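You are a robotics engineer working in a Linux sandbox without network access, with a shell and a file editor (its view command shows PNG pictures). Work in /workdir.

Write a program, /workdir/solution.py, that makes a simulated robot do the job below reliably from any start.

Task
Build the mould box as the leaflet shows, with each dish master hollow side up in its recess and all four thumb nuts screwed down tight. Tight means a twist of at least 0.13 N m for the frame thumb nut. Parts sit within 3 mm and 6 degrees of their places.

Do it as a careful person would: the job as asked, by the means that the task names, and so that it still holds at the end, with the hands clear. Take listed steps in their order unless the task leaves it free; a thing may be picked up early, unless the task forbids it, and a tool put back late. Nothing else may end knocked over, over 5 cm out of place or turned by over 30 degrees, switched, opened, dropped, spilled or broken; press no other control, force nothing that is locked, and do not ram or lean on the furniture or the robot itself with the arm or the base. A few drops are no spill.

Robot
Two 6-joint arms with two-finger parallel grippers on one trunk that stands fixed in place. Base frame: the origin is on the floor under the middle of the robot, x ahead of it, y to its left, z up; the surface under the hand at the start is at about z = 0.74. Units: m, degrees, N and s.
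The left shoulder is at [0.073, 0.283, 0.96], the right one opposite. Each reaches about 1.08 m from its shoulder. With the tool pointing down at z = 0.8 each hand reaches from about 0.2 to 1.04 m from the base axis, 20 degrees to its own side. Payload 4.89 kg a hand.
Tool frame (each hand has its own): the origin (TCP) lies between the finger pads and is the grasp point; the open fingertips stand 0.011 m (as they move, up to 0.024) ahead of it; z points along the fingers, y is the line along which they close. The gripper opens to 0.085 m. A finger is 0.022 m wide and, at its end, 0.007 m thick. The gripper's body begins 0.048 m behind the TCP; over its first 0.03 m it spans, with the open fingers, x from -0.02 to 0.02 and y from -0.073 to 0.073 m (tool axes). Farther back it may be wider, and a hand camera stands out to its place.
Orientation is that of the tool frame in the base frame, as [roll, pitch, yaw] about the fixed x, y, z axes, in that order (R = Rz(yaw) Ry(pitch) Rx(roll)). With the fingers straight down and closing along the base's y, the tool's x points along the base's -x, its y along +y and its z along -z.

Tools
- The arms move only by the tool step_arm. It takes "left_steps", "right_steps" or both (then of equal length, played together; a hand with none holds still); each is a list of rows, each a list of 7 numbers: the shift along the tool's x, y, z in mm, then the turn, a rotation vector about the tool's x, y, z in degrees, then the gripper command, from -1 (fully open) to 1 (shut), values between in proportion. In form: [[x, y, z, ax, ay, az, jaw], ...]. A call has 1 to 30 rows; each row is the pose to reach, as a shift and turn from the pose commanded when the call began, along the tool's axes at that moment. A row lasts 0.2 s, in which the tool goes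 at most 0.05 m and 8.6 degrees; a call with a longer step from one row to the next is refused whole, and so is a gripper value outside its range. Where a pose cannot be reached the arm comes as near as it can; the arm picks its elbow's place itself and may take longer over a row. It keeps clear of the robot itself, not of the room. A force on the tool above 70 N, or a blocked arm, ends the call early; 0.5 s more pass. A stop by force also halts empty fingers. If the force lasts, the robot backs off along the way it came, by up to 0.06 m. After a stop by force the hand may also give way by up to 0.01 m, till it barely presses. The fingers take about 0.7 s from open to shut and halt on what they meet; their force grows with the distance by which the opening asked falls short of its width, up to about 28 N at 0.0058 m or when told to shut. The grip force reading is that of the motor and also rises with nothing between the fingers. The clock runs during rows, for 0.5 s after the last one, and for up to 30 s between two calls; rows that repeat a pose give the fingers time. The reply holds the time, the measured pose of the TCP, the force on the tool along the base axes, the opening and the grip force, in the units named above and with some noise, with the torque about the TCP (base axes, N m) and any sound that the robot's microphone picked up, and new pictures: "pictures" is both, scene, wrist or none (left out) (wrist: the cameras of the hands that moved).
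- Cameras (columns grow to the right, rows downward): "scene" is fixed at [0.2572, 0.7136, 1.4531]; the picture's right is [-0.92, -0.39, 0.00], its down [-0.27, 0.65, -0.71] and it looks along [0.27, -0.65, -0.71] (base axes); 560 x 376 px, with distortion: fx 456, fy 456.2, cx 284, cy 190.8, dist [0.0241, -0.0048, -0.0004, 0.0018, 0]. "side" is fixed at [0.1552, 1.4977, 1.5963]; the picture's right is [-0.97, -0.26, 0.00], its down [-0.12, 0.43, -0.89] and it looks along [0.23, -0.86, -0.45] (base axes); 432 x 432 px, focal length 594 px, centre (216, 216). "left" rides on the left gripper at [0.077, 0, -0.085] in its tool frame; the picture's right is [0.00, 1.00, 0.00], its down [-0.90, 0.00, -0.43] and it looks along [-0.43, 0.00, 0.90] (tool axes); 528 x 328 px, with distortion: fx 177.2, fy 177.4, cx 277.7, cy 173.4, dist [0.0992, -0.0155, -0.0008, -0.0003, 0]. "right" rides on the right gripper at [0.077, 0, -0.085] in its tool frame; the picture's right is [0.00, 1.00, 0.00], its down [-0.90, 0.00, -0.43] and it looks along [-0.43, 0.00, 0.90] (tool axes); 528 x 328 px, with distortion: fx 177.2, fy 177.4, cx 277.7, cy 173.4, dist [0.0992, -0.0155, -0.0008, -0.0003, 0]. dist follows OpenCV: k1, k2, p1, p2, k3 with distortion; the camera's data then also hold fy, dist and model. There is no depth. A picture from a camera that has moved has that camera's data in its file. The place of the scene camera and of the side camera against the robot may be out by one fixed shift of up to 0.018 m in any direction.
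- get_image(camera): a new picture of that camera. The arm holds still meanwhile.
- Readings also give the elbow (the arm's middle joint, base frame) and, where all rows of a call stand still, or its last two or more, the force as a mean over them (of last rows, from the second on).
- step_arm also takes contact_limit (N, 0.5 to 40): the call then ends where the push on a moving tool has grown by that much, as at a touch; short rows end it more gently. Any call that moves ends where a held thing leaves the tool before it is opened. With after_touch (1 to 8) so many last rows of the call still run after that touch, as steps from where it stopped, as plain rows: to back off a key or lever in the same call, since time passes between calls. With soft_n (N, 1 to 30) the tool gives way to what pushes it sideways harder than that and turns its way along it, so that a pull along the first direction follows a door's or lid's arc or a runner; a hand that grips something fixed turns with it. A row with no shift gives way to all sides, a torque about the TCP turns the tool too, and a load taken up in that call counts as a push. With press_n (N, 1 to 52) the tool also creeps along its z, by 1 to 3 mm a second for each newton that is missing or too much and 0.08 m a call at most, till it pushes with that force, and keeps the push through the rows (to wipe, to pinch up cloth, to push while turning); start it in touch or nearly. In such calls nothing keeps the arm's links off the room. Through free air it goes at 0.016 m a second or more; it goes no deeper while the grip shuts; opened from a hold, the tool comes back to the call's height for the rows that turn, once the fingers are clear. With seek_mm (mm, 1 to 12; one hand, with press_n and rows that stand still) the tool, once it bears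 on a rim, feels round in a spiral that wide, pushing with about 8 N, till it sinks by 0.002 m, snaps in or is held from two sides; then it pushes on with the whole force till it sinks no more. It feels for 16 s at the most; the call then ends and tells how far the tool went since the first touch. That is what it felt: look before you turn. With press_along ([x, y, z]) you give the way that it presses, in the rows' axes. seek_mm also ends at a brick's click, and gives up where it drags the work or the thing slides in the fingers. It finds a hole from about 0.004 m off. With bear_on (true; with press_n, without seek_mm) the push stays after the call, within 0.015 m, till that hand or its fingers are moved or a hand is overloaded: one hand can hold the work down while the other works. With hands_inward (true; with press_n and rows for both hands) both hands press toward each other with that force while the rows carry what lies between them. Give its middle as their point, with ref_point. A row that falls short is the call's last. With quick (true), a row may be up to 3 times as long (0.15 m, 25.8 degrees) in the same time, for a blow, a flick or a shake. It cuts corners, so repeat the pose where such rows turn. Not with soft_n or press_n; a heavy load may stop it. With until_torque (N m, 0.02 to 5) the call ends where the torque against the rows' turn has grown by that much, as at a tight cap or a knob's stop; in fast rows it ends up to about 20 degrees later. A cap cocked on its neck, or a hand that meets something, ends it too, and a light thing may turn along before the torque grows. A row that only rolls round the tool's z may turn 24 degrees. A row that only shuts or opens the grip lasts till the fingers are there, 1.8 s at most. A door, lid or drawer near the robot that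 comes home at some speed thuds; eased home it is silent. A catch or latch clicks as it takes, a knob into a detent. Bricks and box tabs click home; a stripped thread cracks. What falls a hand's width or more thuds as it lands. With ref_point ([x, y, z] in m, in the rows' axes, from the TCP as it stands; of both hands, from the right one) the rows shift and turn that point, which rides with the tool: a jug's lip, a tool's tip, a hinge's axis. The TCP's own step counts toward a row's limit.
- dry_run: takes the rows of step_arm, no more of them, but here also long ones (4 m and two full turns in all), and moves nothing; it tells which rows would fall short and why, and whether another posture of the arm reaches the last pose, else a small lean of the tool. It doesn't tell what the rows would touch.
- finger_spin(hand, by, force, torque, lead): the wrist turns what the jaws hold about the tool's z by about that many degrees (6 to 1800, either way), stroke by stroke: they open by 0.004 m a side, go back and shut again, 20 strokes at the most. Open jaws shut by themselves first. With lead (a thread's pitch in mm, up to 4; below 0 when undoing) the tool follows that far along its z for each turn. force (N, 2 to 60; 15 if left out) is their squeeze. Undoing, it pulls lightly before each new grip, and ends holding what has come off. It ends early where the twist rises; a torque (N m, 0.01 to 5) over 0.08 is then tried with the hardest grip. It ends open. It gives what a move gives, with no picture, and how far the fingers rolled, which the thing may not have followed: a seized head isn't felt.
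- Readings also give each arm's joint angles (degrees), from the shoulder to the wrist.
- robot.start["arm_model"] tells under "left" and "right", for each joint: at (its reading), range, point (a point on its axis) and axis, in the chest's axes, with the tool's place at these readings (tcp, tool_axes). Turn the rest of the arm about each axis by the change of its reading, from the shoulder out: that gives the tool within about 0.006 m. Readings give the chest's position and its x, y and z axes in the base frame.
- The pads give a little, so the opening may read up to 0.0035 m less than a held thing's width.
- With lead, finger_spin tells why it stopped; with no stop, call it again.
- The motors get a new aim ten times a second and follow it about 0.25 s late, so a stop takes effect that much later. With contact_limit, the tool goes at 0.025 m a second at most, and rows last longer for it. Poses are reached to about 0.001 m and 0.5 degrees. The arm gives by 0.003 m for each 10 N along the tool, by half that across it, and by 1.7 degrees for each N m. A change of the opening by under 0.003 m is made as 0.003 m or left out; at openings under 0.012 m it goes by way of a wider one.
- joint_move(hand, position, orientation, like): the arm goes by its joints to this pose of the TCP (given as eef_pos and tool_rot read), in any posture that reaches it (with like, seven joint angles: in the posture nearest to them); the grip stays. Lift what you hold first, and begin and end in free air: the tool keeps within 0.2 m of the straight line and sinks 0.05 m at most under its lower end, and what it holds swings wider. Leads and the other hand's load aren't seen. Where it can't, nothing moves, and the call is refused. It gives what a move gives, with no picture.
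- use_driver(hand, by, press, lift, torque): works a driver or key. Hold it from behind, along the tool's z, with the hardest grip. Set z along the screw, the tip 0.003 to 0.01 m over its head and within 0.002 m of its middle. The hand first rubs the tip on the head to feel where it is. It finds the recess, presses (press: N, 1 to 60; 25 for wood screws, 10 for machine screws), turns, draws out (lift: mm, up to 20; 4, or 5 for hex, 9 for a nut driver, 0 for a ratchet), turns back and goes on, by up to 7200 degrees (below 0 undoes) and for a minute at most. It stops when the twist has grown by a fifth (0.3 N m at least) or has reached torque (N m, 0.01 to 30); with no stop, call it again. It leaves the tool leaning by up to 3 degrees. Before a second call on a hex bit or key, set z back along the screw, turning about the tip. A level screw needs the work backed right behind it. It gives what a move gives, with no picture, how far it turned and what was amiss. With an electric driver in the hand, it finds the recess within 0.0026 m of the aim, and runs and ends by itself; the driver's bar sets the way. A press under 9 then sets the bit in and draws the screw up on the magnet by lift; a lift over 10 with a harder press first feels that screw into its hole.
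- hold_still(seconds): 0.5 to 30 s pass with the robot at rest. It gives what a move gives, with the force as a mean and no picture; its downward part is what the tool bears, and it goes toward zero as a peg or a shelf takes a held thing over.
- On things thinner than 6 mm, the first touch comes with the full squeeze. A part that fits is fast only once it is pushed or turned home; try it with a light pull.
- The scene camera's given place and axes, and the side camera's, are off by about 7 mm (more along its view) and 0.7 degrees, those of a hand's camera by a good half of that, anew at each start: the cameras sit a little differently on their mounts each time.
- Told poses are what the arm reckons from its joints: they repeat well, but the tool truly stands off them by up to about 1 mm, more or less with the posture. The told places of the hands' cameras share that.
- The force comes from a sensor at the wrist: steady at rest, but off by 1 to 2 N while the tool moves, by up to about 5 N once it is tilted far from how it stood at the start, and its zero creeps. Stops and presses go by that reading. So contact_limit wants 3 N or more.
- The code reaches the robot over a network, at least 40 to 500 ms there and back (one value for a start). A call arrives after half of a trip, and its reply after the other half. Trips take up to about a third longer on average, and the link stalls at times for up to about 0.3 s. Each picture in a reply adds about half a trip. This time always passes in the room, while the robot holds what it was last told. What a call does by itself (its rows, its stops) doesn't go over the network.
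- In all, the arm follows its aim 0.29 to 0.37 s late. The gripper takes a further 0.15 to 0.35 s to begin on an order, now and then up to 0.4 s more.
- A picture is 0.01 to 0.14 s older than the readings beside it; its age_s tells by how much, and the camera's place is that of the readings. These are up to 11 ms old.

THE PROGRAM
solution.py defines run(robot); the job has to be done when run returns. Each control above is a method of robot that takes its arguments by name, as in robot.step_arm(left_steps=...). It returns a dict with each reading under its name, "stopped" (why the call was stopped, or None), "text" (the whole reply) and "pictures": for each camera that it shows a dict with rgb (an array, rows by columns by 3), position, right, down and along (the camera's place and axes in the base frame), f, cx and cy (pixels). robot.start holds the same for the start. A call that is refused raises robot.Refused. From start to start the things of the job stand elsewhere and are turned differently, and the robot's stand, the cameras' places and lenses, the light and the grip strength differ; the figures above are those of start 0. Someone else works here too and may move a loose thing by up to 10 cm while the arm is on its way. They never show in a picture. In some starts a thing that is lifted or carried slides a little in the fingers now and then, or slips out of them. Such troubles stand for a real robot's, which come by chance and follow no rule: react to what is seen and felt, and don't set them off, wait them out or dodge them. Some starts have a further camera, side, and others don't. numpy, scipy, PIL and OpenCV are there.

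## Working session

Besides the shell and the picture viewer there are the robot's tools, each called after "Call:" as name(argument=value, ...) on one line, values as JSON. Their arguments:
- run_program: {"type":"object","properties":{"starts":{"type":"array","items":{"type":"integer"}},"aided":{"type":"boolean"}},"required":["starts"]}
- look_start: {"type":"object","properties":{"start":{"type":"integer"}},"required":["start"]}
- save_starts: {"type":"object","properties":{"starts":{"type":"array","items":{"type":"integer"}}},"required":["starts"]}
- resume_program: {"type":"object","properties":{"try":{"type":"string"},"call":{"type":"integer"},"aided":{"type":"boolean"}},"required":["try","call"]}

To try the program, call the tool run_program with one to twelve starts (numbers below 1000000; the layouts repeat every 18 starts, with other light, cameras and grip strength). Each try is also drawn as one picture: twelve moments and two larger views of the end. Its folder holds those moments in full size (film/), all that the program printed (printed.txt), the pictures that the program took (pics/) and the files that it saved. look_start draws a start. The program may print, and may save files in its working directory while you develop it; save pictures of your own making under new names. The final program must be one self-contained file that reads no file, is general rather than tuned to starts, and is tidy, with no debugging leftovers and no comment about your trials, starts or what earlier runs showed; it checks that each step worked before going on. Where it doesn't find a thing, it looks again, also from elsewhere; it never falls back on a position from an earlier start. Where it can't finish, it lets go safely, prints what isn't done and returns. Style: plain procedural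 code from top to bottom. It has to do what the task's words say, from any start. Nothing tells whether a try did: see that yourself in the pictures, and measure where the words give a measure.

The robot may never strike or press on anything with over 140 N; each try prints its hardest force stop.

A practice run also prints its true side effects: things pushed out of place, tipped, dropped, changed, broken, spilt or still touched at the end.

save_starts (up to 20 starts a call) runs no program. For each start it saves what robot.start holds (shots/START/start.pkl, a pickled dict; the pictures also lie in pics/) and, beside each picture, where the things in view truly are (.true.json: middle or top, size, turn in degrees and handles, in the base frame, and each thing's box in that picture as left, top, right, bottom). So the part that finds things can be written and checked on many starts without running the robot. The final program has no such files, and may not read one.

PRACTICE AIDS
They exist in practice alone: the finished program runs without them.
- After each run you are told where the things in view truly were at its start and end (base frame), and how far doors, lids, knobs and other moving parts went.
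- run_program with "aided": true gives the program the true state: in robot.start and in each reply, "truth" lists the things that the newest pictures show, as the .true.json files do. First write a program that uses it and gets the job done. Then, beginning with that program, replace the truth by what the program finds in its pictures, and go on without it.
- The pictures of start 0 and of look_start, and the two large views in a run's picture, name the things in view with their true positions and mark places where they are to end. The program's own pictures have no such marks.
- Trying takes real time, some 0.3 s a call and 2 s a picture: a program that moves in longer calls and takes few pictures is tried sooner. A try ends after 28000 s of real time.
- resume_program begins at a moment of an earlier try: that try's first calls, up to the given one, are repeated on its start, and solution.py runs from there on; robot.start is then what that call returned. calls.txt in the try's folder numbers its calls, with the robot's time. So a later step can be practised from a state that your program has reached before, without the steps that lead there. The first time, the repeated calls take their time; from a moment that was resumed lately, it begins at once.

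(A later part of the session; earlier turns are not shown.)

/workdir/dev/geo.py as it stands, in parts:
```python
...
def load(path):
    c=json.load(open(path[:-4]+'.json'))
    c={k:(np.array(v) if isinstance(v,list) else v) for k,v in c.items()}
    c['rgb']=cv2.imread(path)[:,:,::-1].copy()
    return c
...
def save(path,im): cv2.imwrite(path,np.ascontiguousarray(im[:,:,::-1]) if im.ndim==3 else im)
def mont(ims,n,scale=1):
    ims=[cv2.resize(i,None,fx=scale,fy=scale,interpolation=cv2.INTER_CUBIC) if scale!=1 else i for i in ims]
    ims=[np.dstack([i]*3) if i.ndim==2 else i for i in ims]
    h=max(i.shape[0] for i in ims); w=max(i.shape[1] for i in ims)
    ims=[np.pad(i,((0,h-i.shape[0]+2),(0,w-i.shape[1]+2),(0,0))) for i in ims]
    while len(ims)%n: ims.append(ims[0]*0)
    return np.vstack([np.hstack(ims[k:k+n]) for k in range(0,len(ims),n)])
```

```bash
cd /workdir; cat > dev/xlib.py <<'E'
import numpy as np, cv2, pickle, time
from scipy.spatial.transform import Rotation as Rot
np.set_printoptions(precision=4, suppress=True, linewidth=200)
S = {}
def init(robot):
    S['robot']=robot; S['r']=robot.start; S['jaw']={'left':-1,'right':-1}; S['log']=[]
    for h in S['jaw']:
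        w=robot.start[h+'_gripper_width']
        S['jaw'][h]=1 if robot.start[h+'_gripper_force']>8 else jaw_for(w)
def jaw_for(w): return float(np.clip(1-2*w/0.085,-1,1))
def pose(h):
    r=S['r']; return np.array(r[h+'_eef_pos']), Rot.from_euler('xyz',r[h+'_tool_rot'],degrees=True).as_matrix()
def down(yaw=0,pitch=0,roll=0):
    return (Rot.from_euler('z',yaw,degrees=True)*Rot.from_euler('y',-pitch,degrees=True)*Rot.from_euler('x',roll,degrees=True)).as_matrix()@np.diag([-1.,1,-1])
def brief(h,tag=''):
    r=S['r']; print(tag,h,'t',r['t'],r[h+'_eef_pos'],r[h+'_tool_rot'],'F',r[h+'_ft_force'],'T',r[h+'_torque'],'w',r[h+'_gripper_width'],r[h+'_gripper_force'],r['stopped'] or '')
def go(h,p,R=None,jaw=None,step=0.04,hold=0,**kw):
    p0,R0=pose(h)
    if R is None: R=R0
    if jaw is not None: S['jaw'][h]=jaw
    d=R0.T@(np.array(p)-p0); rv=Rot.from_matrix(R0.T@R).as_rotvec(degrees=True)
    n=int(max(1,np.ceil(np.linalg.norm(d)/step),np.ceil(np.linalg.norm(rv)/8)))
    n=min(n,30-hold)
    rows=[list(map(float,np.r_[d*1000*k/n,rv*k/n,S['jaw'][h]])) for k in range(1,n+1)]
    rows+= [rows[-1]]*hold
    S['r']=S['robot'].step_arm(**{h+'_steps':rows},**kw)
    return S['r']
def rel(h,d,rv=(0,0,0),jaw=None,n=1,hold=0,**kw):
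    p0,R0=pose(h)
    if jaw is not None: S['jaw'][h]=jaw
    d=R0.T@np.array(d,float); rv=R0.T@np.array(rv,float)
    rows=[list(map(float,np.r_[d*1000*k/n,rv*k/n,S['jaw'][h]])) for k in range(1,n+1)]
    rows+= [rows[-1]]*hold
    S['r']=S['robot'].step_arm(**{h+'_steps':rows},**kw)
    return S['r']
def pic(c,tag=''):
    r=S['robot'].get_image(camera=c); 
    if c+'_eef_pos' in r: S['r']=r
    S['log'].append((tag,{k:v for k,v in r.items()}))
    return r['pictures'][c]
def dump():
    pickle.dump(S['log'],open('log.pkl','wb'))
CAM=np.array([0.077,0,-0.085]); ALONG=np.array([-0.43,0,0.903])
def view(h,target,dist,yaw=0,pitch=0,roll=0,tag='',hold=1):
    R=down(yaw,pitch,roll)
    p=np.array(target)-R@(CAM+ALONG*dist)
    go(h,p,R,hold=hold); brief(h,tag)
    return pic(h,tag)
E
cat dev/xlib.py > solution.py; cat >> solution.py <<'E'
def run(robot):
    init(robot)
    print(robot.start.get('truth'))
    h='right'
    go('left',[0.45,0.42,1.05],down())
    for y in (-0.03,-0.13,-0.23):
        view(h,[0.825,y,0.92],0.18,0,35,tag='leaf')
    for y in (-0.23,-0.13,-0.03):
        view(h,[0.79,y,0.85],0.18,0,25,tag='leaf')
    print(S['r']['text'])
    go(h,[0.55,0,0.98],down())
    view(h,[0.537,0.017,0.765],0.22,0,0,tag='base')
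    view(h,[0.537,0.017,0.765],0.2,0,-25,tag='base')
    view(h,[0.45,-0.07,0.79],0.16,0,0,tag='stud')
    view(h,[0.545,-0.153,0.8],0.14,0,-25,tag='post')
    view(h,[0.545,-0.153,0.8],0.14,0,10,tag='post')
    view(h,[0.401,-0.122,0.8],0.13,0,0,tag='post')
    view(h,[0.37,-0.26,0.78],0.16,0,20,tag='rack')
    view(h,[0.37,-0.26,0.78],0.16,0,-25,tag='rack')
    view(h,[0.45,-0.26,0.78],0.18,-70,10,tag='rack')
    go(h,[0.45,-0.3,1.05],down())
    h='left'
    view(h,[0.556,0.287,0.765],0.2,0,-25,tag='frame')
    view(h,[0.46,0.38,0.765],0.135,0,-10,tag='frame')
    view(h,[0.46,0.38,0.765],0.15,0,15,tag='frame')
    view(h,[0.36,0.25,0.765],0.15,0,-10,tag='dish')
    view(h,[0.36,0.15,0.78],0.16,0,-10,tag='dish')
    dump()
E
```

```text
(no output)
```

Call:
run_program(starts=[12], aided=true)

```text
start 12: the program ran to its end; ended at 46 s after 43 calls; force stops 0; side effects: none; picture: runs/003_start12/film.png
truly, at the start (base frame, m): mould box base middle [0.537, 0.017, 0.792], turned -92.0 degrees; round dish master middle [0.382, 0.304, 0.761], turned -92.0 degrees; hexagonal dish master middle [0.383, 0.068, 0.761], turned 150.0 degrees; square dish master middle [0.324, 0.165, 0.761], turned -9.0 degrees; triangular dish master middle [0.351, 0.232, 0.761], turned 12.0 degrees; orange divider middle [0.343, -0.26, 0.773], turned -92.0 degrees; teal divider middle [0.395, -0.262, 0.773], turned -92.0 degrees; grooved corner post middle [0.401, -0.122, 0.776], turned -108.0 degrees; grooved corner post middle [0.545, -0.153, 0.776], turned -9.0 degrees; grooved corner post middle [0.406, 0.18, 0.776], turned 74.0 degrees; grooved corner post middle [0.638, -0.289, 0.776], turned -41.0 degrees; wall panel middle [0.447, -0.264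, 0.775], turned -92.0 degrees; wall panel middle [0.499, -0.266, 0.775], turned -92.0 degrees; wall panel middle [0.551, -0.269, 0.775], turned -92.0 degrees; wall panel middle [0.603, -0.271, 0.775], turned -92.0 degrees; top frame middle [0.556, 0.287, 0.765], turned -92.0 degrees
truly, at the end (base frame, m): mould box base middle [0.537, 0.017, 0.792], turned -92.0 degrees; round dish master middle [0.382, 0.304, 0.761], turned -92.0 degrees; hexagonal dish master middle [0.383, 0.068, 0.761], turned 150.0 degrees; square dish master middle [0.324, 0.165, 0.761], turned -9.0 degrees; triangular dish master middle [0.351, 0.232, 0.761], turned 12.0 degrees; orange divider middle [0.343, -0.26, 0.773], turned -92.0 degrees; teal divider middle [0.395, -0.262, 0.773], turned -92.0 degrees; grooved corner post middle [0.401, -0.122, 0.776], turned -108.0 degrees; grooved corner post middle [0.545, -0.153, 0.776], turned -9.0 degrees; grooved corner post middle [0.406, 0.18, 0.776], turned 74.0 degrees; grooved corner post middle [0.638, -0.289, 0.776], turned -41.0 degrees; wall panel middle [0.447, -0.264, 0.775], turned -92.0 degrees; wall panel middle [0.499, -0.266, 0.775], turned -92.0 degrees; wall panel middle [0.551, -0.269, 0.775], turned -92.0 degrees; wall panel middle [0.603, -0.271, 0.775], turned -92.0 degrees; top frame middle [0.556, 0.287, 0.765], turned -92.0 degrees
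2, -0.05] w 0.0851 0.0 
t: 12.4
left_eef_pos: [0.4499, 0.4197, 1.0499]
left_tool_rot: [-180.0, -0.1, -180.0]
left_ft_force: [-0.1, -0.1, 0.4]
left_torque: [0.01, -0.01, -0.02]
left_gripper_width: 0.0851
left_gripper_force: 0.0
left_joint angles: [-20.1, -16.1, 0.0, 117.3, 101.1, 90.0, -20.1]
left_elbow: [-0.048, 0.373, 1.3679]
right_eef_pos: [0.7569, -0.0296, 0.9201]
right_tool_rot: [-179.8, 24.8, 180.0]
right_ft_force: [-0.1, 0.5, -0.3]
right_torque: [-0.06, -0.02, -0.05]
right_gripper_width: 0.0851
right_gripper_force: 0.0
right_joint angles: [22.5, 38.7, 0.0, 80.6, 142.3, 99.4, 20.6]
right_elbow: [0.3031, -0.3121, 1.292]
right joints allow a turn about the tool's z of: [150.0, -190.0]
chest position: [-0.0001, 0.0, 0.96]
chest axes: [[1.0, 0.0, 0.0], [0.0, 1.0, 0.0], [0.0, 0.0, 1.0]]
base right t 16.1 [0.5192, 0.0183, 0.878] [179.9, 0.2, 180.0] F [0.3, 0.7, -0.3] T [-0.1, 0.03, 0.0] w 0.0851 0.0 
base right t 18.0 [0.5691, 0.0167, 0.8559] [179.9, -25.5, -179.9] F [-0.5, -0.3, 0.0] T [0.04, -0.08, 0.0] w 0.0851 0.1 
stud right t 19.9 [0.4586, -0.0703, 0.8487] [-180.0, 0.3, -180.0] F [-0.1, 0.3, -0.1] T [-0.04, -0.01, 0.0] w 0.0851 0.1 
post right t 21.8 [0.5768, -0.1529, 0.8306] [179.9, -25.2, 179.6] F [-0.5, -0.5, 0.1] T [0.06, -0.09, -0.02] w 0.0851 0.1 
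post right t 23.9 [0.5544, -0.1531, 0.8436] [-180.0, 10.4, -179.8] F [-0.5, 0.4, -0.5] T [-0.06, -0.06, -0.02] w 0.0851 0.0 
post right t 25.9 [0.4223, -0.1226, 0.8325] [-179.7, -0.3, -179.8] F [-0.3, -0.3, -0.3] T [0.05, -0.05, 0.0] w 0.0851 0.0 
rack right t 27.8 [0.3571, -0.2595, 0.8388] [179.9, 20.1, 180.0] F [-0.6, 0.5, -0.5] T [-0.06, -0.08, -0.04] w 0.0851 0.1 
rack right t 30.1 [0.4029, -0.2604, 0.8303] [180.0, -25.2, -180.0] F [-0.5, -0.7, 0.3] T [0.07, -0.1, -0.03] w 0.0851 0.1 
rack right t 33.2 [0.4452, -0.2471, 0.8555] [179.7, 10.0, 109.8] F [-0.4, 0.5, -0.5] T [-0.09, -0.06, -0.01] w 0.0851 0.0 
frame left t 38.3 [0.5887, 0.2878, 0.8552] [-179.9, -24.9, -179.7] F [-0.4, 0.5, 0.2] T [-0.06, -0.07, 0.06] w 0.0851 0.1 
frame left t 40.1 [0.4853, 0.3808, 0.7988] [179.9, -10.0, -180.0] F [0.1, 0.0, 0.6] T [0.0, -0.01, 0.02] w 0.0851 0.2 
frame left t 42.2 [0.4595, 0.3798, 0.8171] [179.9, 15.0, -180.0] F [0.8, 0.2, -0.1] T [-0.02, 0.12, -0.04] w 0.0851 0.0 
dish left t 44.1 [0.3802, 0.2504, 0.8129] [-180.0, -10.1, 179.7] F [0.0, 0.3, 0.6] T [-0.04, -0.03, 0.02] w 0.0851 0.1 
dish left t 45.8 [0.3782, 0.1493, 0.8367] [-179.7, -9.9, -179.9] F [-0.1, 0.0, 0.5] T [-0.02, -0.03, 0.01] w 0.0851 0.0
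```

```bash
cd /workdir; ls runs/003_start12 runs/003_start12/pics | head -70; python3 -c "
import sys; sys.path.insert(0,'dev')
from geo import *
L=pickle.load(open('runs/003_start12/log.pkl','rb'))
ims=[list(r['pictures'].values())[0]['rgb'] for t,r in L]
print(L[0][1].keys())
save('tmp/a.png',mont([i[::-1,::-1] for i in ims[:6]],2,1.8))
save('tmp/b.png',mont(ims[6:12],2,1.8))
save('tmp/c.png',mont(ims[12:20],2,1.6))
"
```

```text
runs/003_start12:
calls.txt
film
film.png
log.pkl
pics
printed.txt
solution.py

runs/003_start12/pics:
000_left.json
000_left.png
000_right.json
000_right.png
000_scene.json
000_scene.png
000_side.json
000_side.png
003_right.json
003_right.png
006_right.json
006_right.png
008_right.json
008_right.png
010_right.json
010_right.png
013_right.json
013_right.png
015_right.json
015_right.png
019_right.json
019_right.png
021_right.json
021_right.png
023_right.json
023_right.png
026_right.json
026_right.png
028_right.json
028_right.png
030_right.json
030_right.png
033_right.json
033_right.png
035_right.json
035_right.png
038_right.json
038_right.png
042_left.json
042_left.png
044_left.json
044_left.png
046_left.json
046_left.png
049_left.json
049_left.png
051_left.json
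051_left.png
dict_keys(['stopped', 'text', 'taken', 'truth', 'pictures'])
```

View /workdir/tmp/a.png

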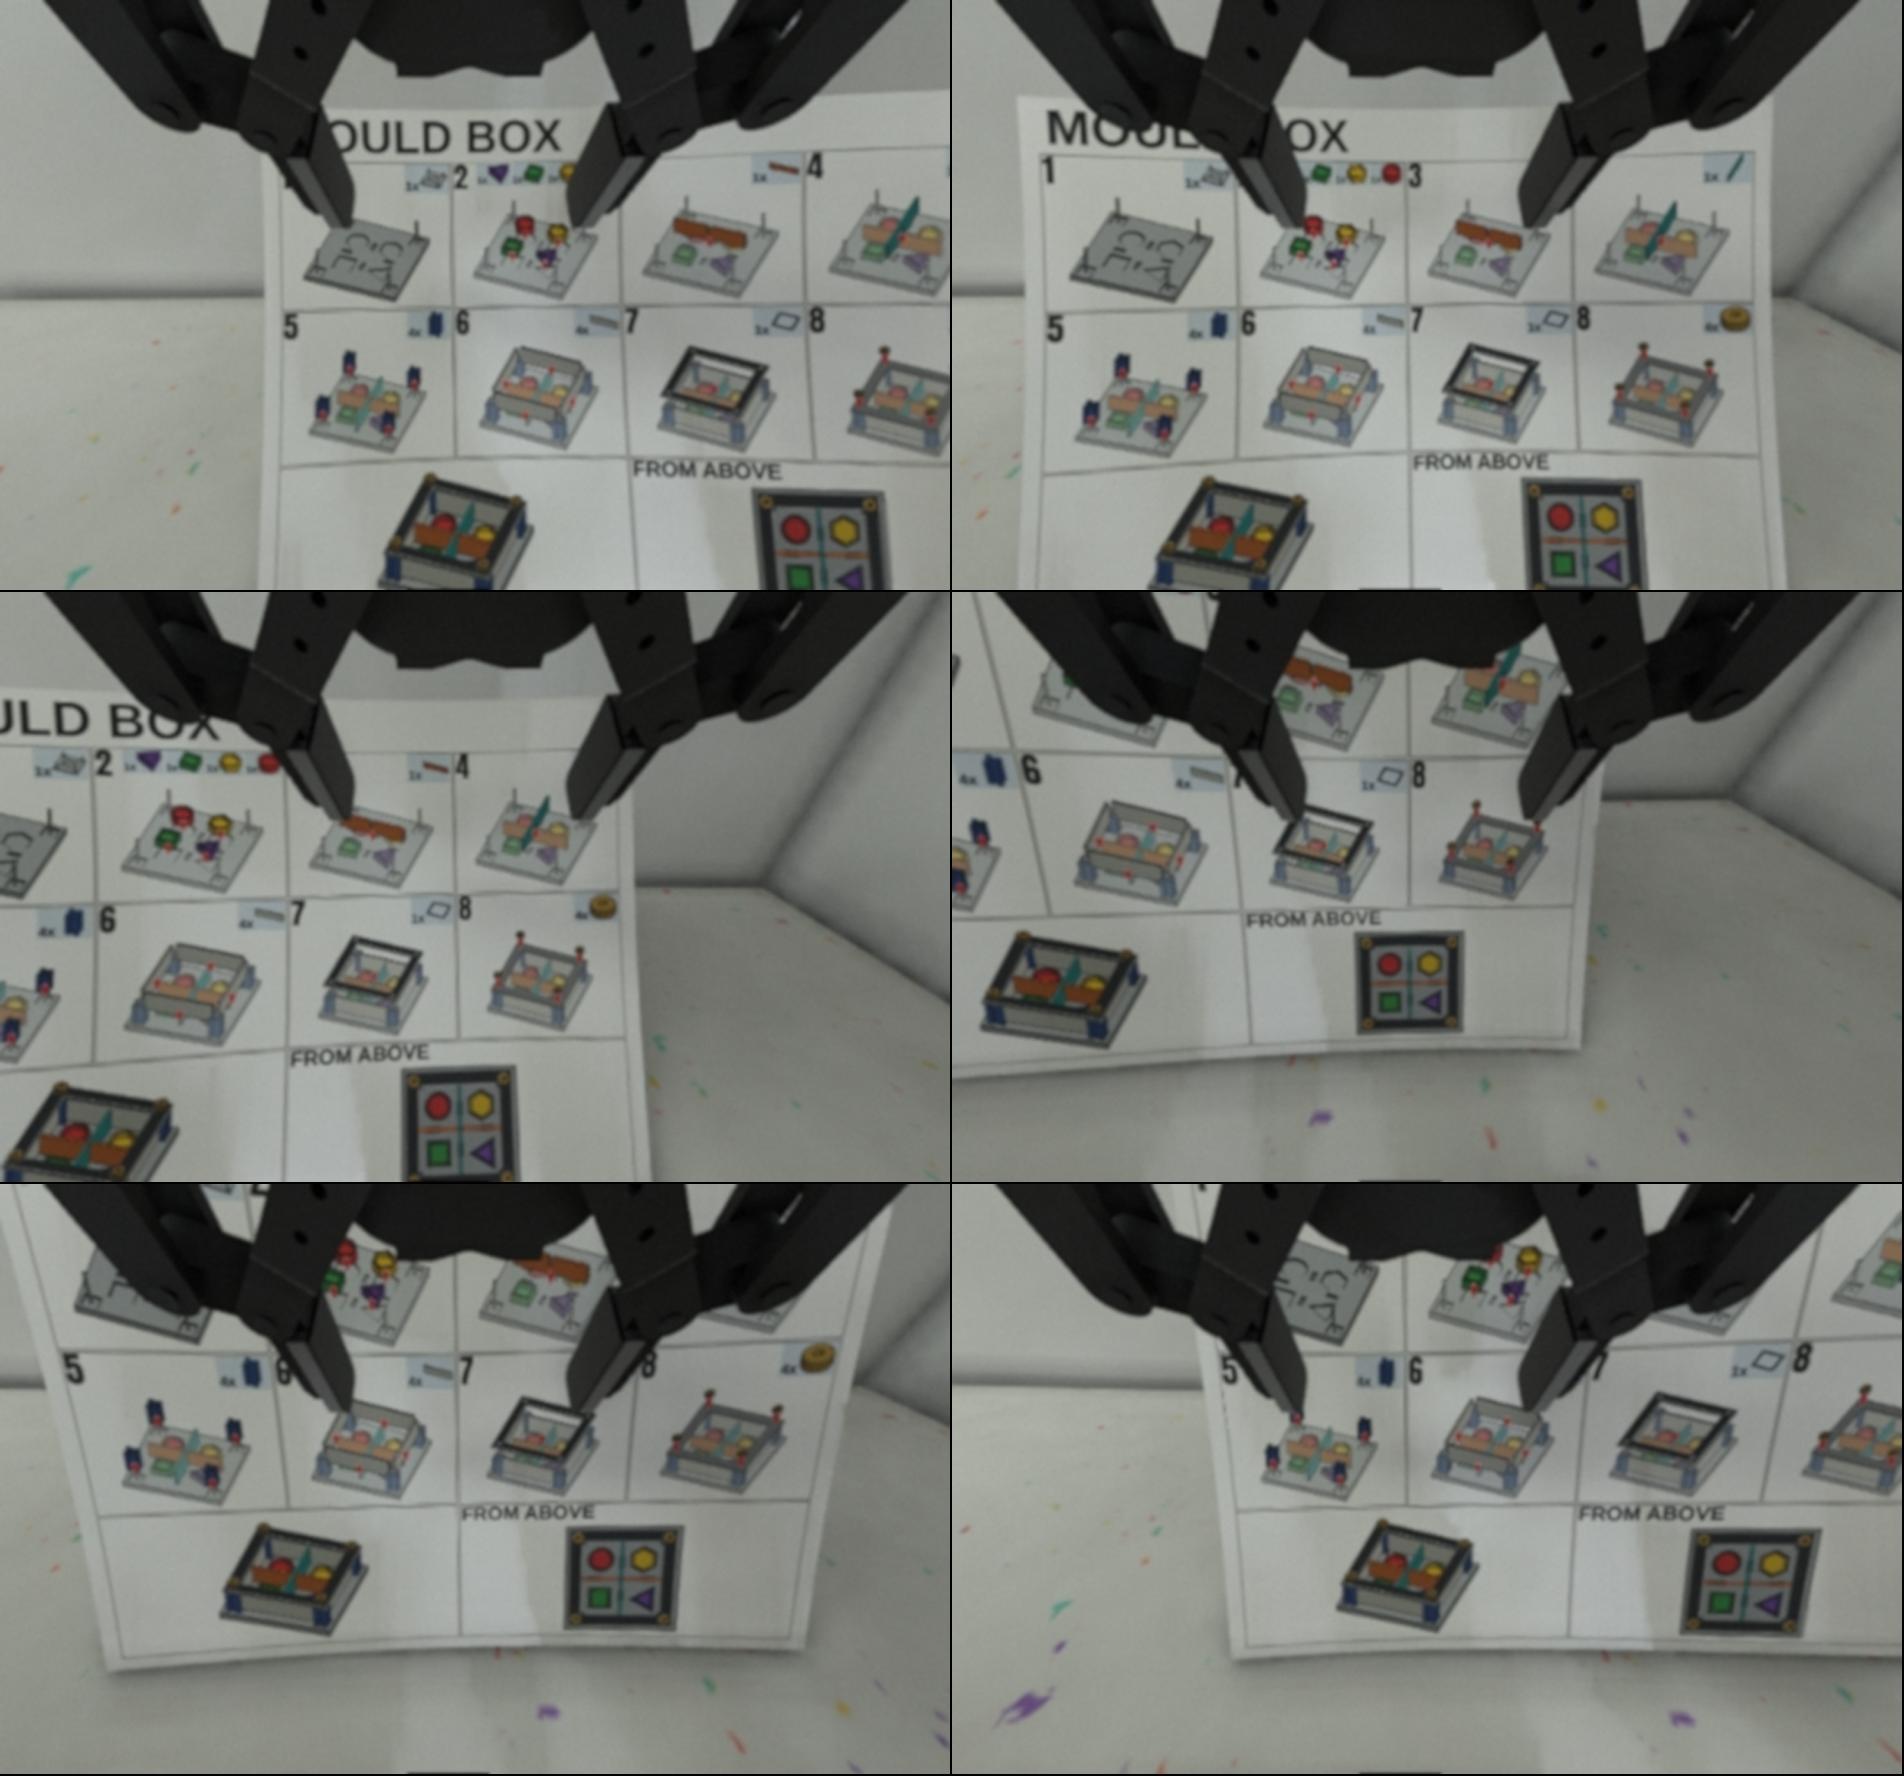

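View /workdir/tmp/b.png

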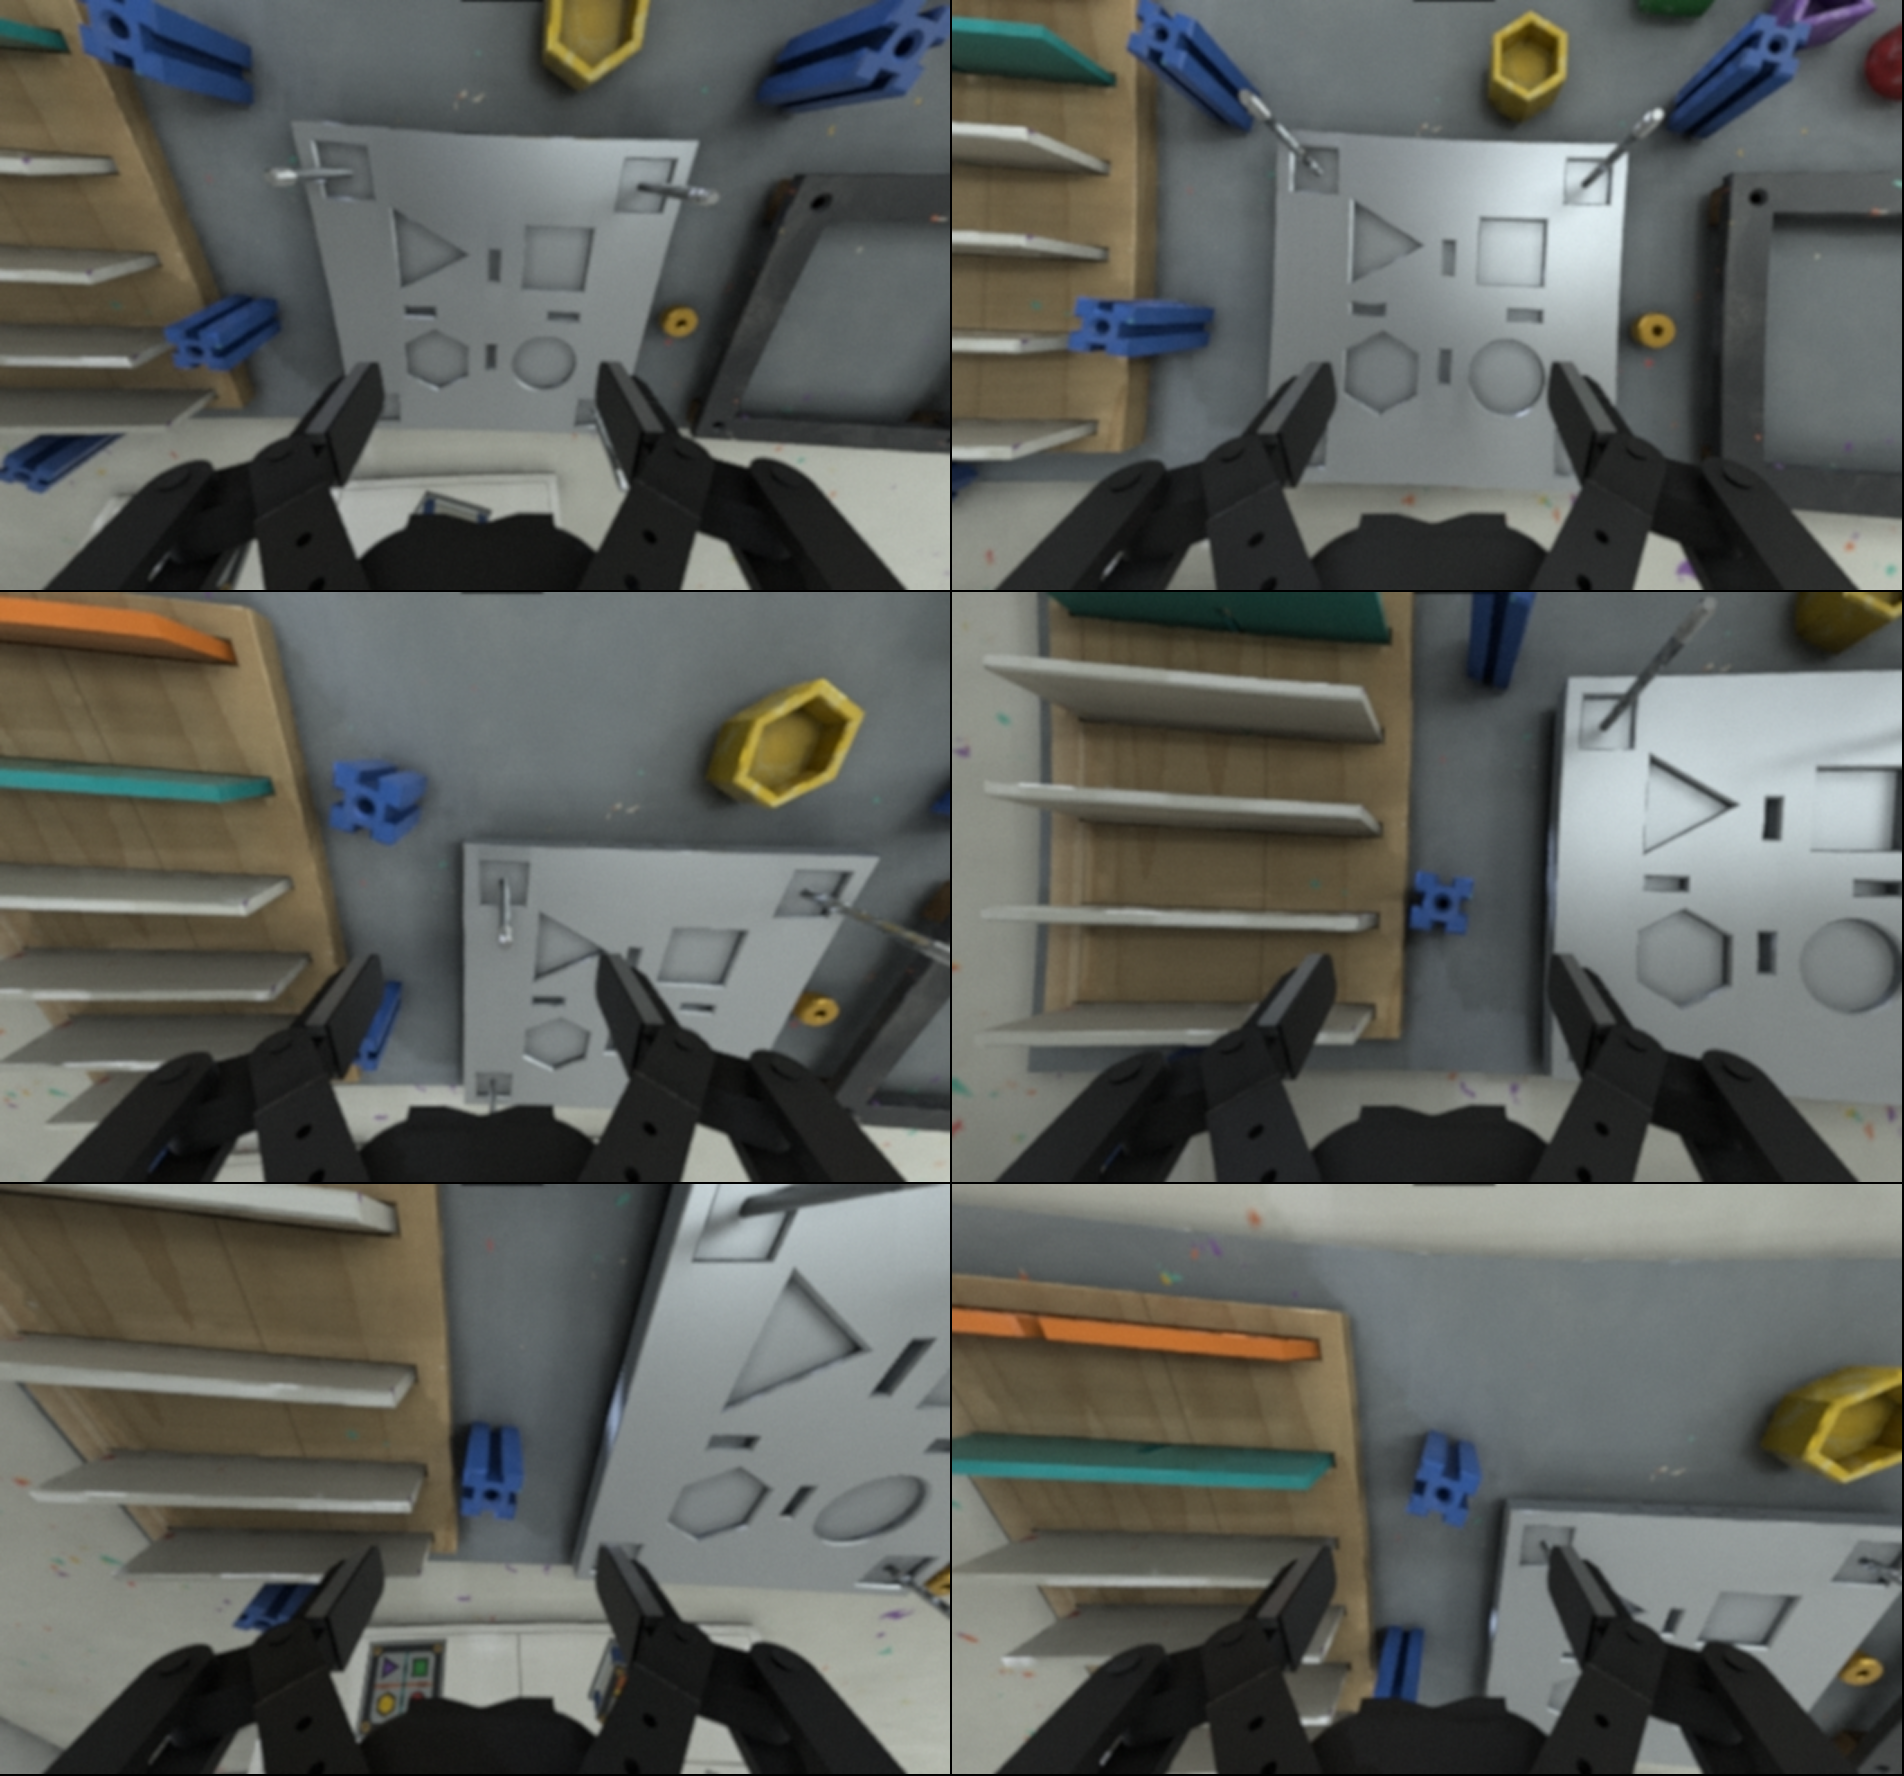

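View /workdir/tmp/c.png

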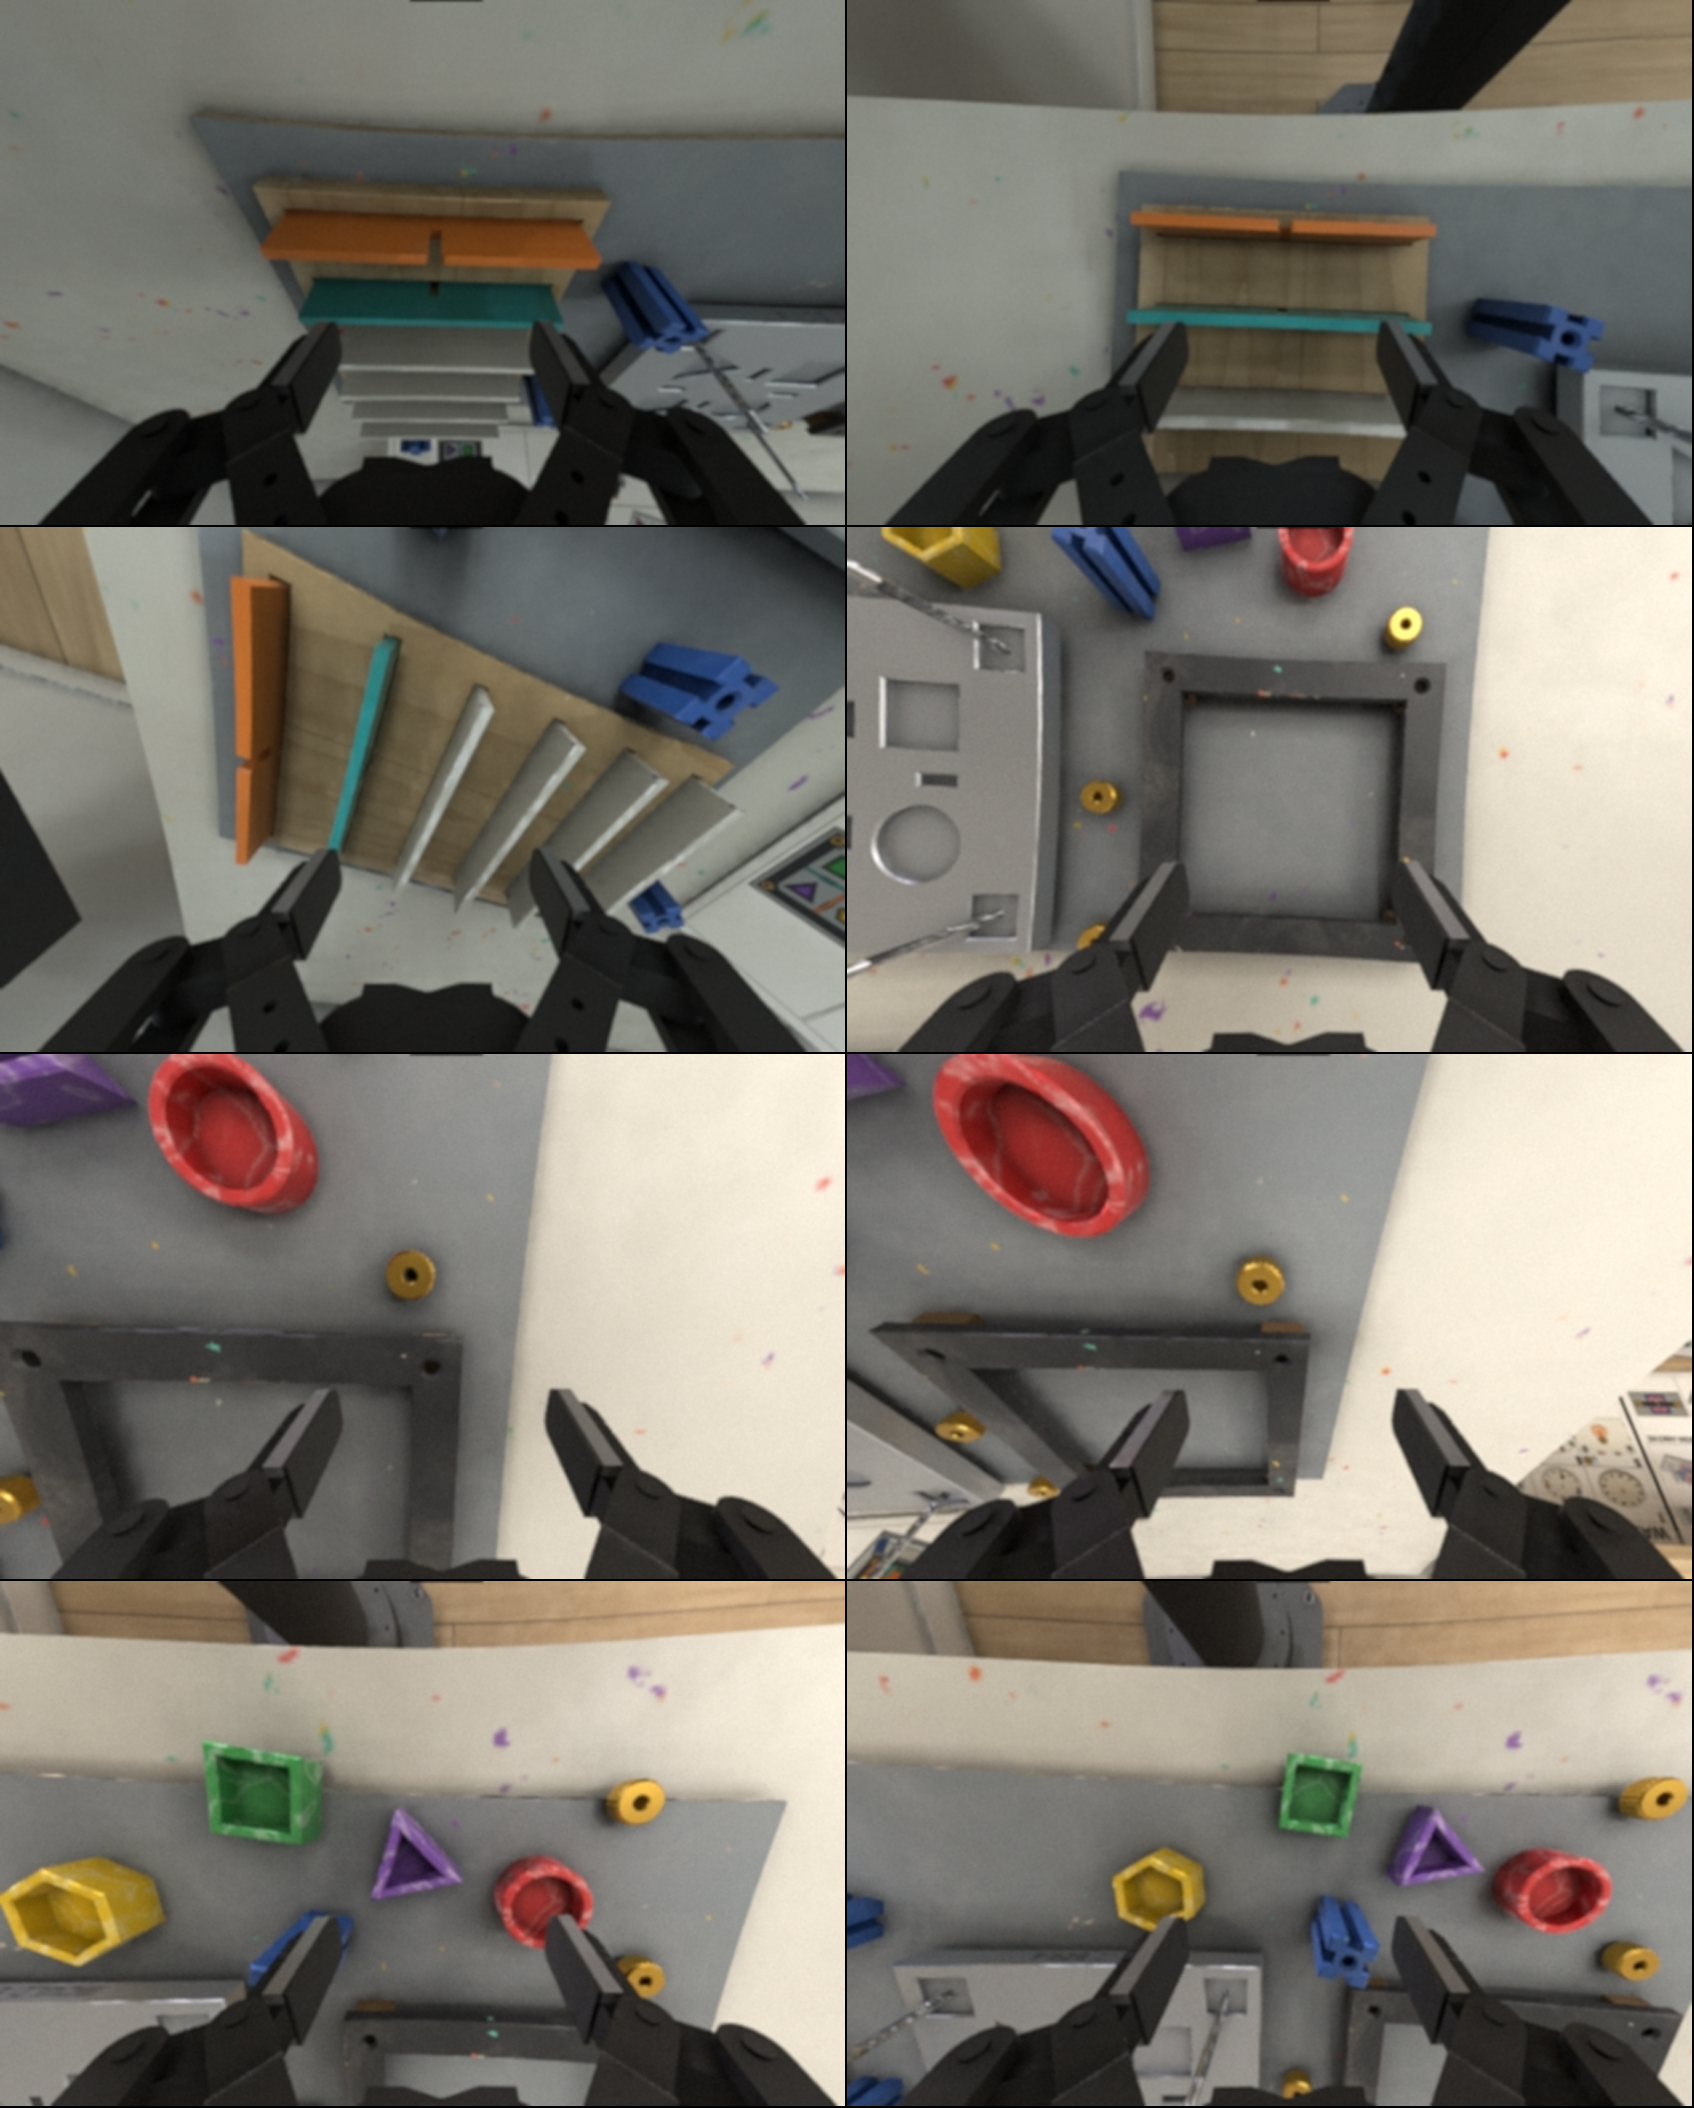

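```bash
cd /workdir; sed -i "s/S\['log'\].append((tag,{k:v for k,v in r.items()}))/S['log'].append((tag,dict(r),{k:v for k,v in S['r'].items() if k not in ('pictures','text')}))/" dev/xlib.py; cat dev/xlib.py > solution.py; cat >> solution.py <<'E'
def run(robot):
    init(robot)
    B=np.array([0.617,0.016,0.77])
    go('left',[0.45,0.42,1.05],down())
    for h,sg in (('right',1),('left',-1)):
        go(h,[0.58,0,0.98],down())
        for yaw,pitch,roll,d,dx,dy in [(0,-20,0,0.27,0.03,0),(0,0,0,0.24,0.02,0),(-50,-15,0,0.25,0.02,-0.03),(-90,-15,0,0.25,0,-0.04),(0,-25,0,0.21,0.03,0),(50,-15,0,0.25,0.02,0.03),(90,-15,0,0.25,0,0.04),(0,-10,15,0.25,0.03,0),(0,-10,-15,0.25,0.03,0),(0,15,0,0.25,-0.03,0)]:
            view(h,B+[dx,dy,0],d,yaw,pitch,roll,tag='base')
        go(h,[0.58,0,0.92],down())
        if h=='right':
            view(h,B+[0.01,0,0],0.14,0,-25,0,tag='base')
            view(h,B+[0.06,0,0],0.14,0,-25,0,tag='base')
            view(h,B+[-0.03,0,0],0.14,0,-25,0,tag='base')
            go(h,[0.58,0,0.92],down())
            view(h,[0.66,-0.146,0.803],0.145,0,-25,tag='post')
            view(h,[0.46,-0.059,0.803],0.145,0,-25,tag='post')
            view(h,[0.45,-0.059,0.803],0.15,0,10,tag='post')
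            view(h,[0.47,-0.264,0.8],0.16,0,-25,tag='rack')
            view(h,[0.47,-0.264,0.8],0.17,0,15,tag='rack')
            view(h,[0.63,-0.264,0.8],0.2,0,-25,tag='rack')
            view(h,[0.5,-0.264,0.8],0.2,-90,-15,tag='rack')
            go(h,[0.45,-0.35,1.05],down())
    for t in ([0.445,0.129],[0.478,0.301],[0.447,0.386],[0.443,0.211]):
        view(h,t+[0.773],0.15,0,-25,tag='dish')
        view(h,t+[0.773],0.16,0,5,tag='dish')
    view(h,[0.66,0.286,0.769],0.2,0,-25,tag='frame')
    view(h,[0.633,0.286,0.769],0.2,0,5,tag='frame')
    view(h,[0.633,0.26,0.769],0.2,-90,-10,tag='frame')
    go(h,[0.55,0.2,1.0],down())
    go('right',[0.55,-0.1,1.0],down())
    go('right',[0.55,-0.08,1.0],down(90))
    go(h,[0.55,0.15,1.0],down(90))
    R=down(90,55); go('right',np.array([0.55,0.15,1.02])-R@(CAM+ALONG*0.21),R,hold=1)
    for w in (0.085,0.05,0.026,0.006):
        go(h,[0.55,0.15,1.0],down(90),jaw=jaw_for(w),hold=4); brief(h); pic('right','grip'); pic('left','own')
    go(h,[0.55,0.17,1.0],down(0),hold=2); pic('right','grip')
    dump()
E
```

```text
(no output)
```

Call:
run_program(starts=[4])

```text
start 4: the program ran to its end; ended at 138 s after 108 calls; force stops 0; side effects: none; picture: runs/004_start4/film.png
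truly, at the start (base frame, m): mould box base middle [0.617, 0.016, 0.792], turned -92.0 degrees; round dish master middle [0.458, 0.301, 0.761], turned -92.0 degrees; hexagonal dish master middle [0.425, 0.129, 0.761], turned -26.0 degrees; square dish master middle [0.427, 0.386, 0.761], turned -162.0 degrees; triangular dish master middle [0.423, 0.211, 0.761], turned 78.0 degrees; orange divider middle [0.427, -0.264, 0.773], turned -92.0 degrees; teal divider middle [0.479, -0.265, 0.773], turned -92.0 degrees; grooved corner post middle [0.447, 0.066, 0.776], turned -92.0 degrees; grooved corner post middle [0.636, -0.146, 0.776], turned -67.0 degrees; grooved corner post middle [0.397, 0.021, 0.776], turned -129.0 degrees; grooved corner post middle [0.439, -0.059, 0.776], turned -14.0 degrees; wall panel middle [0.531, -0.266, 0.775], turned -92.0 degrees; wall panel middle [0.583, -0.268, 0.775], turned -92.0 degrees; wall panel middle [0.635, -0.269, 0.775], turned -92.0 degrees; wall panel middle [0.687, -0.271, 0.775], turned -92.0 degrees; top frame middle [0.633, 0.286, 0.765], turned -92.0 degrees
truly, at the end (base frame, m): mould box base middle [0.617, 0.016, 0.792], turned -92.0 degrees; round dish master middle [0.458, 0.301, 0.761], turned -92.0 degrees; hexagonal dish master middle [0.425, 0.129, 0.761], turned -26.0 degrees; square dish master middle [0.427, 0.386, 0.761], turned -162.0 degrees; triangular dish master middle [0.423, 0.211, 0.761], turned 78.0 degrees; orange divider middle [0.427, -0.264, 0.773], turned -92.0 degrees; teal divider middle [0.479, -0.265, 0.773], turned -92.0 degrees; grooved corner post middle [0.447, 0.066, 0.776], turned -92.0 degrees; grooved corner post middle [0.636, -0.146, 0.776], turned -67.0 degrees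; grooved corner post middle [0.397, 0.021, 0.776], turned -129.0 degrees; grooved corner post middle [0.439, -0.059, 0.776], turned -14.0 degrees; wall panel middle [0.531, -0.266, 0.775], turned -92.0 degrees; wall panel middle [0.583, -0.268, 0.775], turned -92.0 degrees; wall panel middle [0.635, -0.269, 0.775], turned -92.0 degrees; wall panel middle [0.687, -0.271, 0.775], turned -92.0 degrees; top frame middle [0.633, 0.286, 0.765], turned -92.0 degrees
left t 72.5 [0.6799, 0.0164, 0.8706] [179.7, -25.0, -179.4] F [-1.7, 0.2, -0.4] T [-0.03, -0.18, 0.01] w 0.0853 0.0 
base left t 75.1 [0.6411, 0.0519, 0.9137] [-179.7, -15.0, -130.3] F [-1.0, -0.6, -1.0] T [0.08, -0.13, 0.02] w 0.0853 0.1 
base left t 77.5 [0.6173, 0.0629, 0.9142] [-180.0, -15.0, -90.1] F [-0.2, -0.6, -0.9] T [0.06, -0.04, 0.0] w 0.0853 0.1 
base left t 81.1 [0.6401, -0.02, 0.909] [165.0, -10.0, -179.9] F [-1.3, 0.7, 0.3] T [-0.1, -0.14, -0.04] w 0.0853 0.1 
base left t 83.1 [0.6407, 0.0522, 0.9101] [-165.1, -10.1, 179.8] F [-0.7, -0.5, -1.0] T [0.03, -0.07, 0.02] w 0.0853 0.2 
base left t 85.1 [0.5215, 0.0158, 0.8973] [-179.9, 15.0, -179.8] F [1.1, 0.1, -0.4] T [-0.02, 0.14, 0.0] w 0.0853 0.0 
dish left t 88.5 [0.4783, 0.1287, 0.8132] [-179.7, -24.8, 180.0] F [-1.7, -0.5, -0.2] T [0.07, -0.19, -0.02] w 0.0853 0.0 
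dish left t 90.4 [0.4473, 0.1291, 0.8326] [179.9, 5.2, 179.7] F [0.1, 0.0, -0.1] T [0.01, 0.0, -0.01] w 0.0853 0.1 
dish left t 92.6 [0.5107, 0.3017, 0.8137] [-179.9, -25.0, -179.8] F [-1.8, -0.1, -0.2] T [0.01, -0.19, -0.01] w 0.0853 0.0 
dish left t 94.6 [0.4807, 0.3009, 0.833] [179.9, 5.0, -180.0] F [0.0, 0.1, -0.4] T [0.0, 0.0, -0.01] w 0.0853 0.0 
dish left t 96.6 [0.48, 0.3862, 0.8138] [-179.7, -25.1, 179.9] F [-2.1, -0.3, -0.2] T [0.04, -0.25, -0.02] w 0.0853 0.1 
dish left t 98.6 [0.4503, 0.3862, 0.8328] [179.7, 4.7, 179.7] F [0.4, -0.2, -0.5] T [0.04, 0.06, -0.01] w 0.0853 0.1 
dish left t 100.8 [0.4751, 0.2104, 0.8136] [179.8, -24.7, 180.0] F [-1.8, 0.3, -0.4] T [-0.02, -0.18, 0.02] w 0.0853 0.1 
dish left t 102.8 [0.4467, 0.2109, 0.8331] [-179.9, 4.9, 180.0] F [0.2, -0.1, -0.6] T [0.03, 0.03, -0.01] w 0.0853 0.2 
frame left t 105.4 [0.6913, 0.2873, 0.8587] [-179.8, -25.1, 179.9] F [-1.7, -0.8, -0.1] T [0.11, -0.2, -0.04] w 0.0853 0.2 
frame left t 107.4 [0.6168, 0.2857, 0.8631] [179.9, 5.0, 180.0] F [0.3, -0.4, 0.0] T [0.08, 0.04, 0.01] w 0.0853 0.0 
frame left t 111.0 [0.633, 0.2522, 0.8656] [-180.0, -9.8, 90.1] F [-0.2, -0.2, 0.2] T [0.02, 0.0, -0.01] w 0.0853 0.1 
 left t 127.1 [0.55, 0.1504, 0.9996] [179.6, -0.2, -90.1] F [-0.2, -0.1, -0.3] T [0.02, -0.01, 0.0] w 0.0853 0.0 
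 left t 129.3 [0.5497, 0.1494, 1.0006] [-179.7, 0.0, -89.6] F [-0.2, 0.1, -0.5] T [0.0, -0.02, 0.0] w 0.0504 0.2 
 left t 131.5 [0.5502, 0.1501, 0.9999] [179.8, 0.2, -90.1] F [-0.3, -0.3, -0.3] T [0.04, -0.03, 0.0] w 0.0264 0.1 
 left t 133.7 [0.5502, 0.1501, 0.9999] [179.8, 0.2, -90.1] F [-0.3, -0.1, -0.3] T [0.03, -0.02, 0.01] w 0.0068 0.1
```

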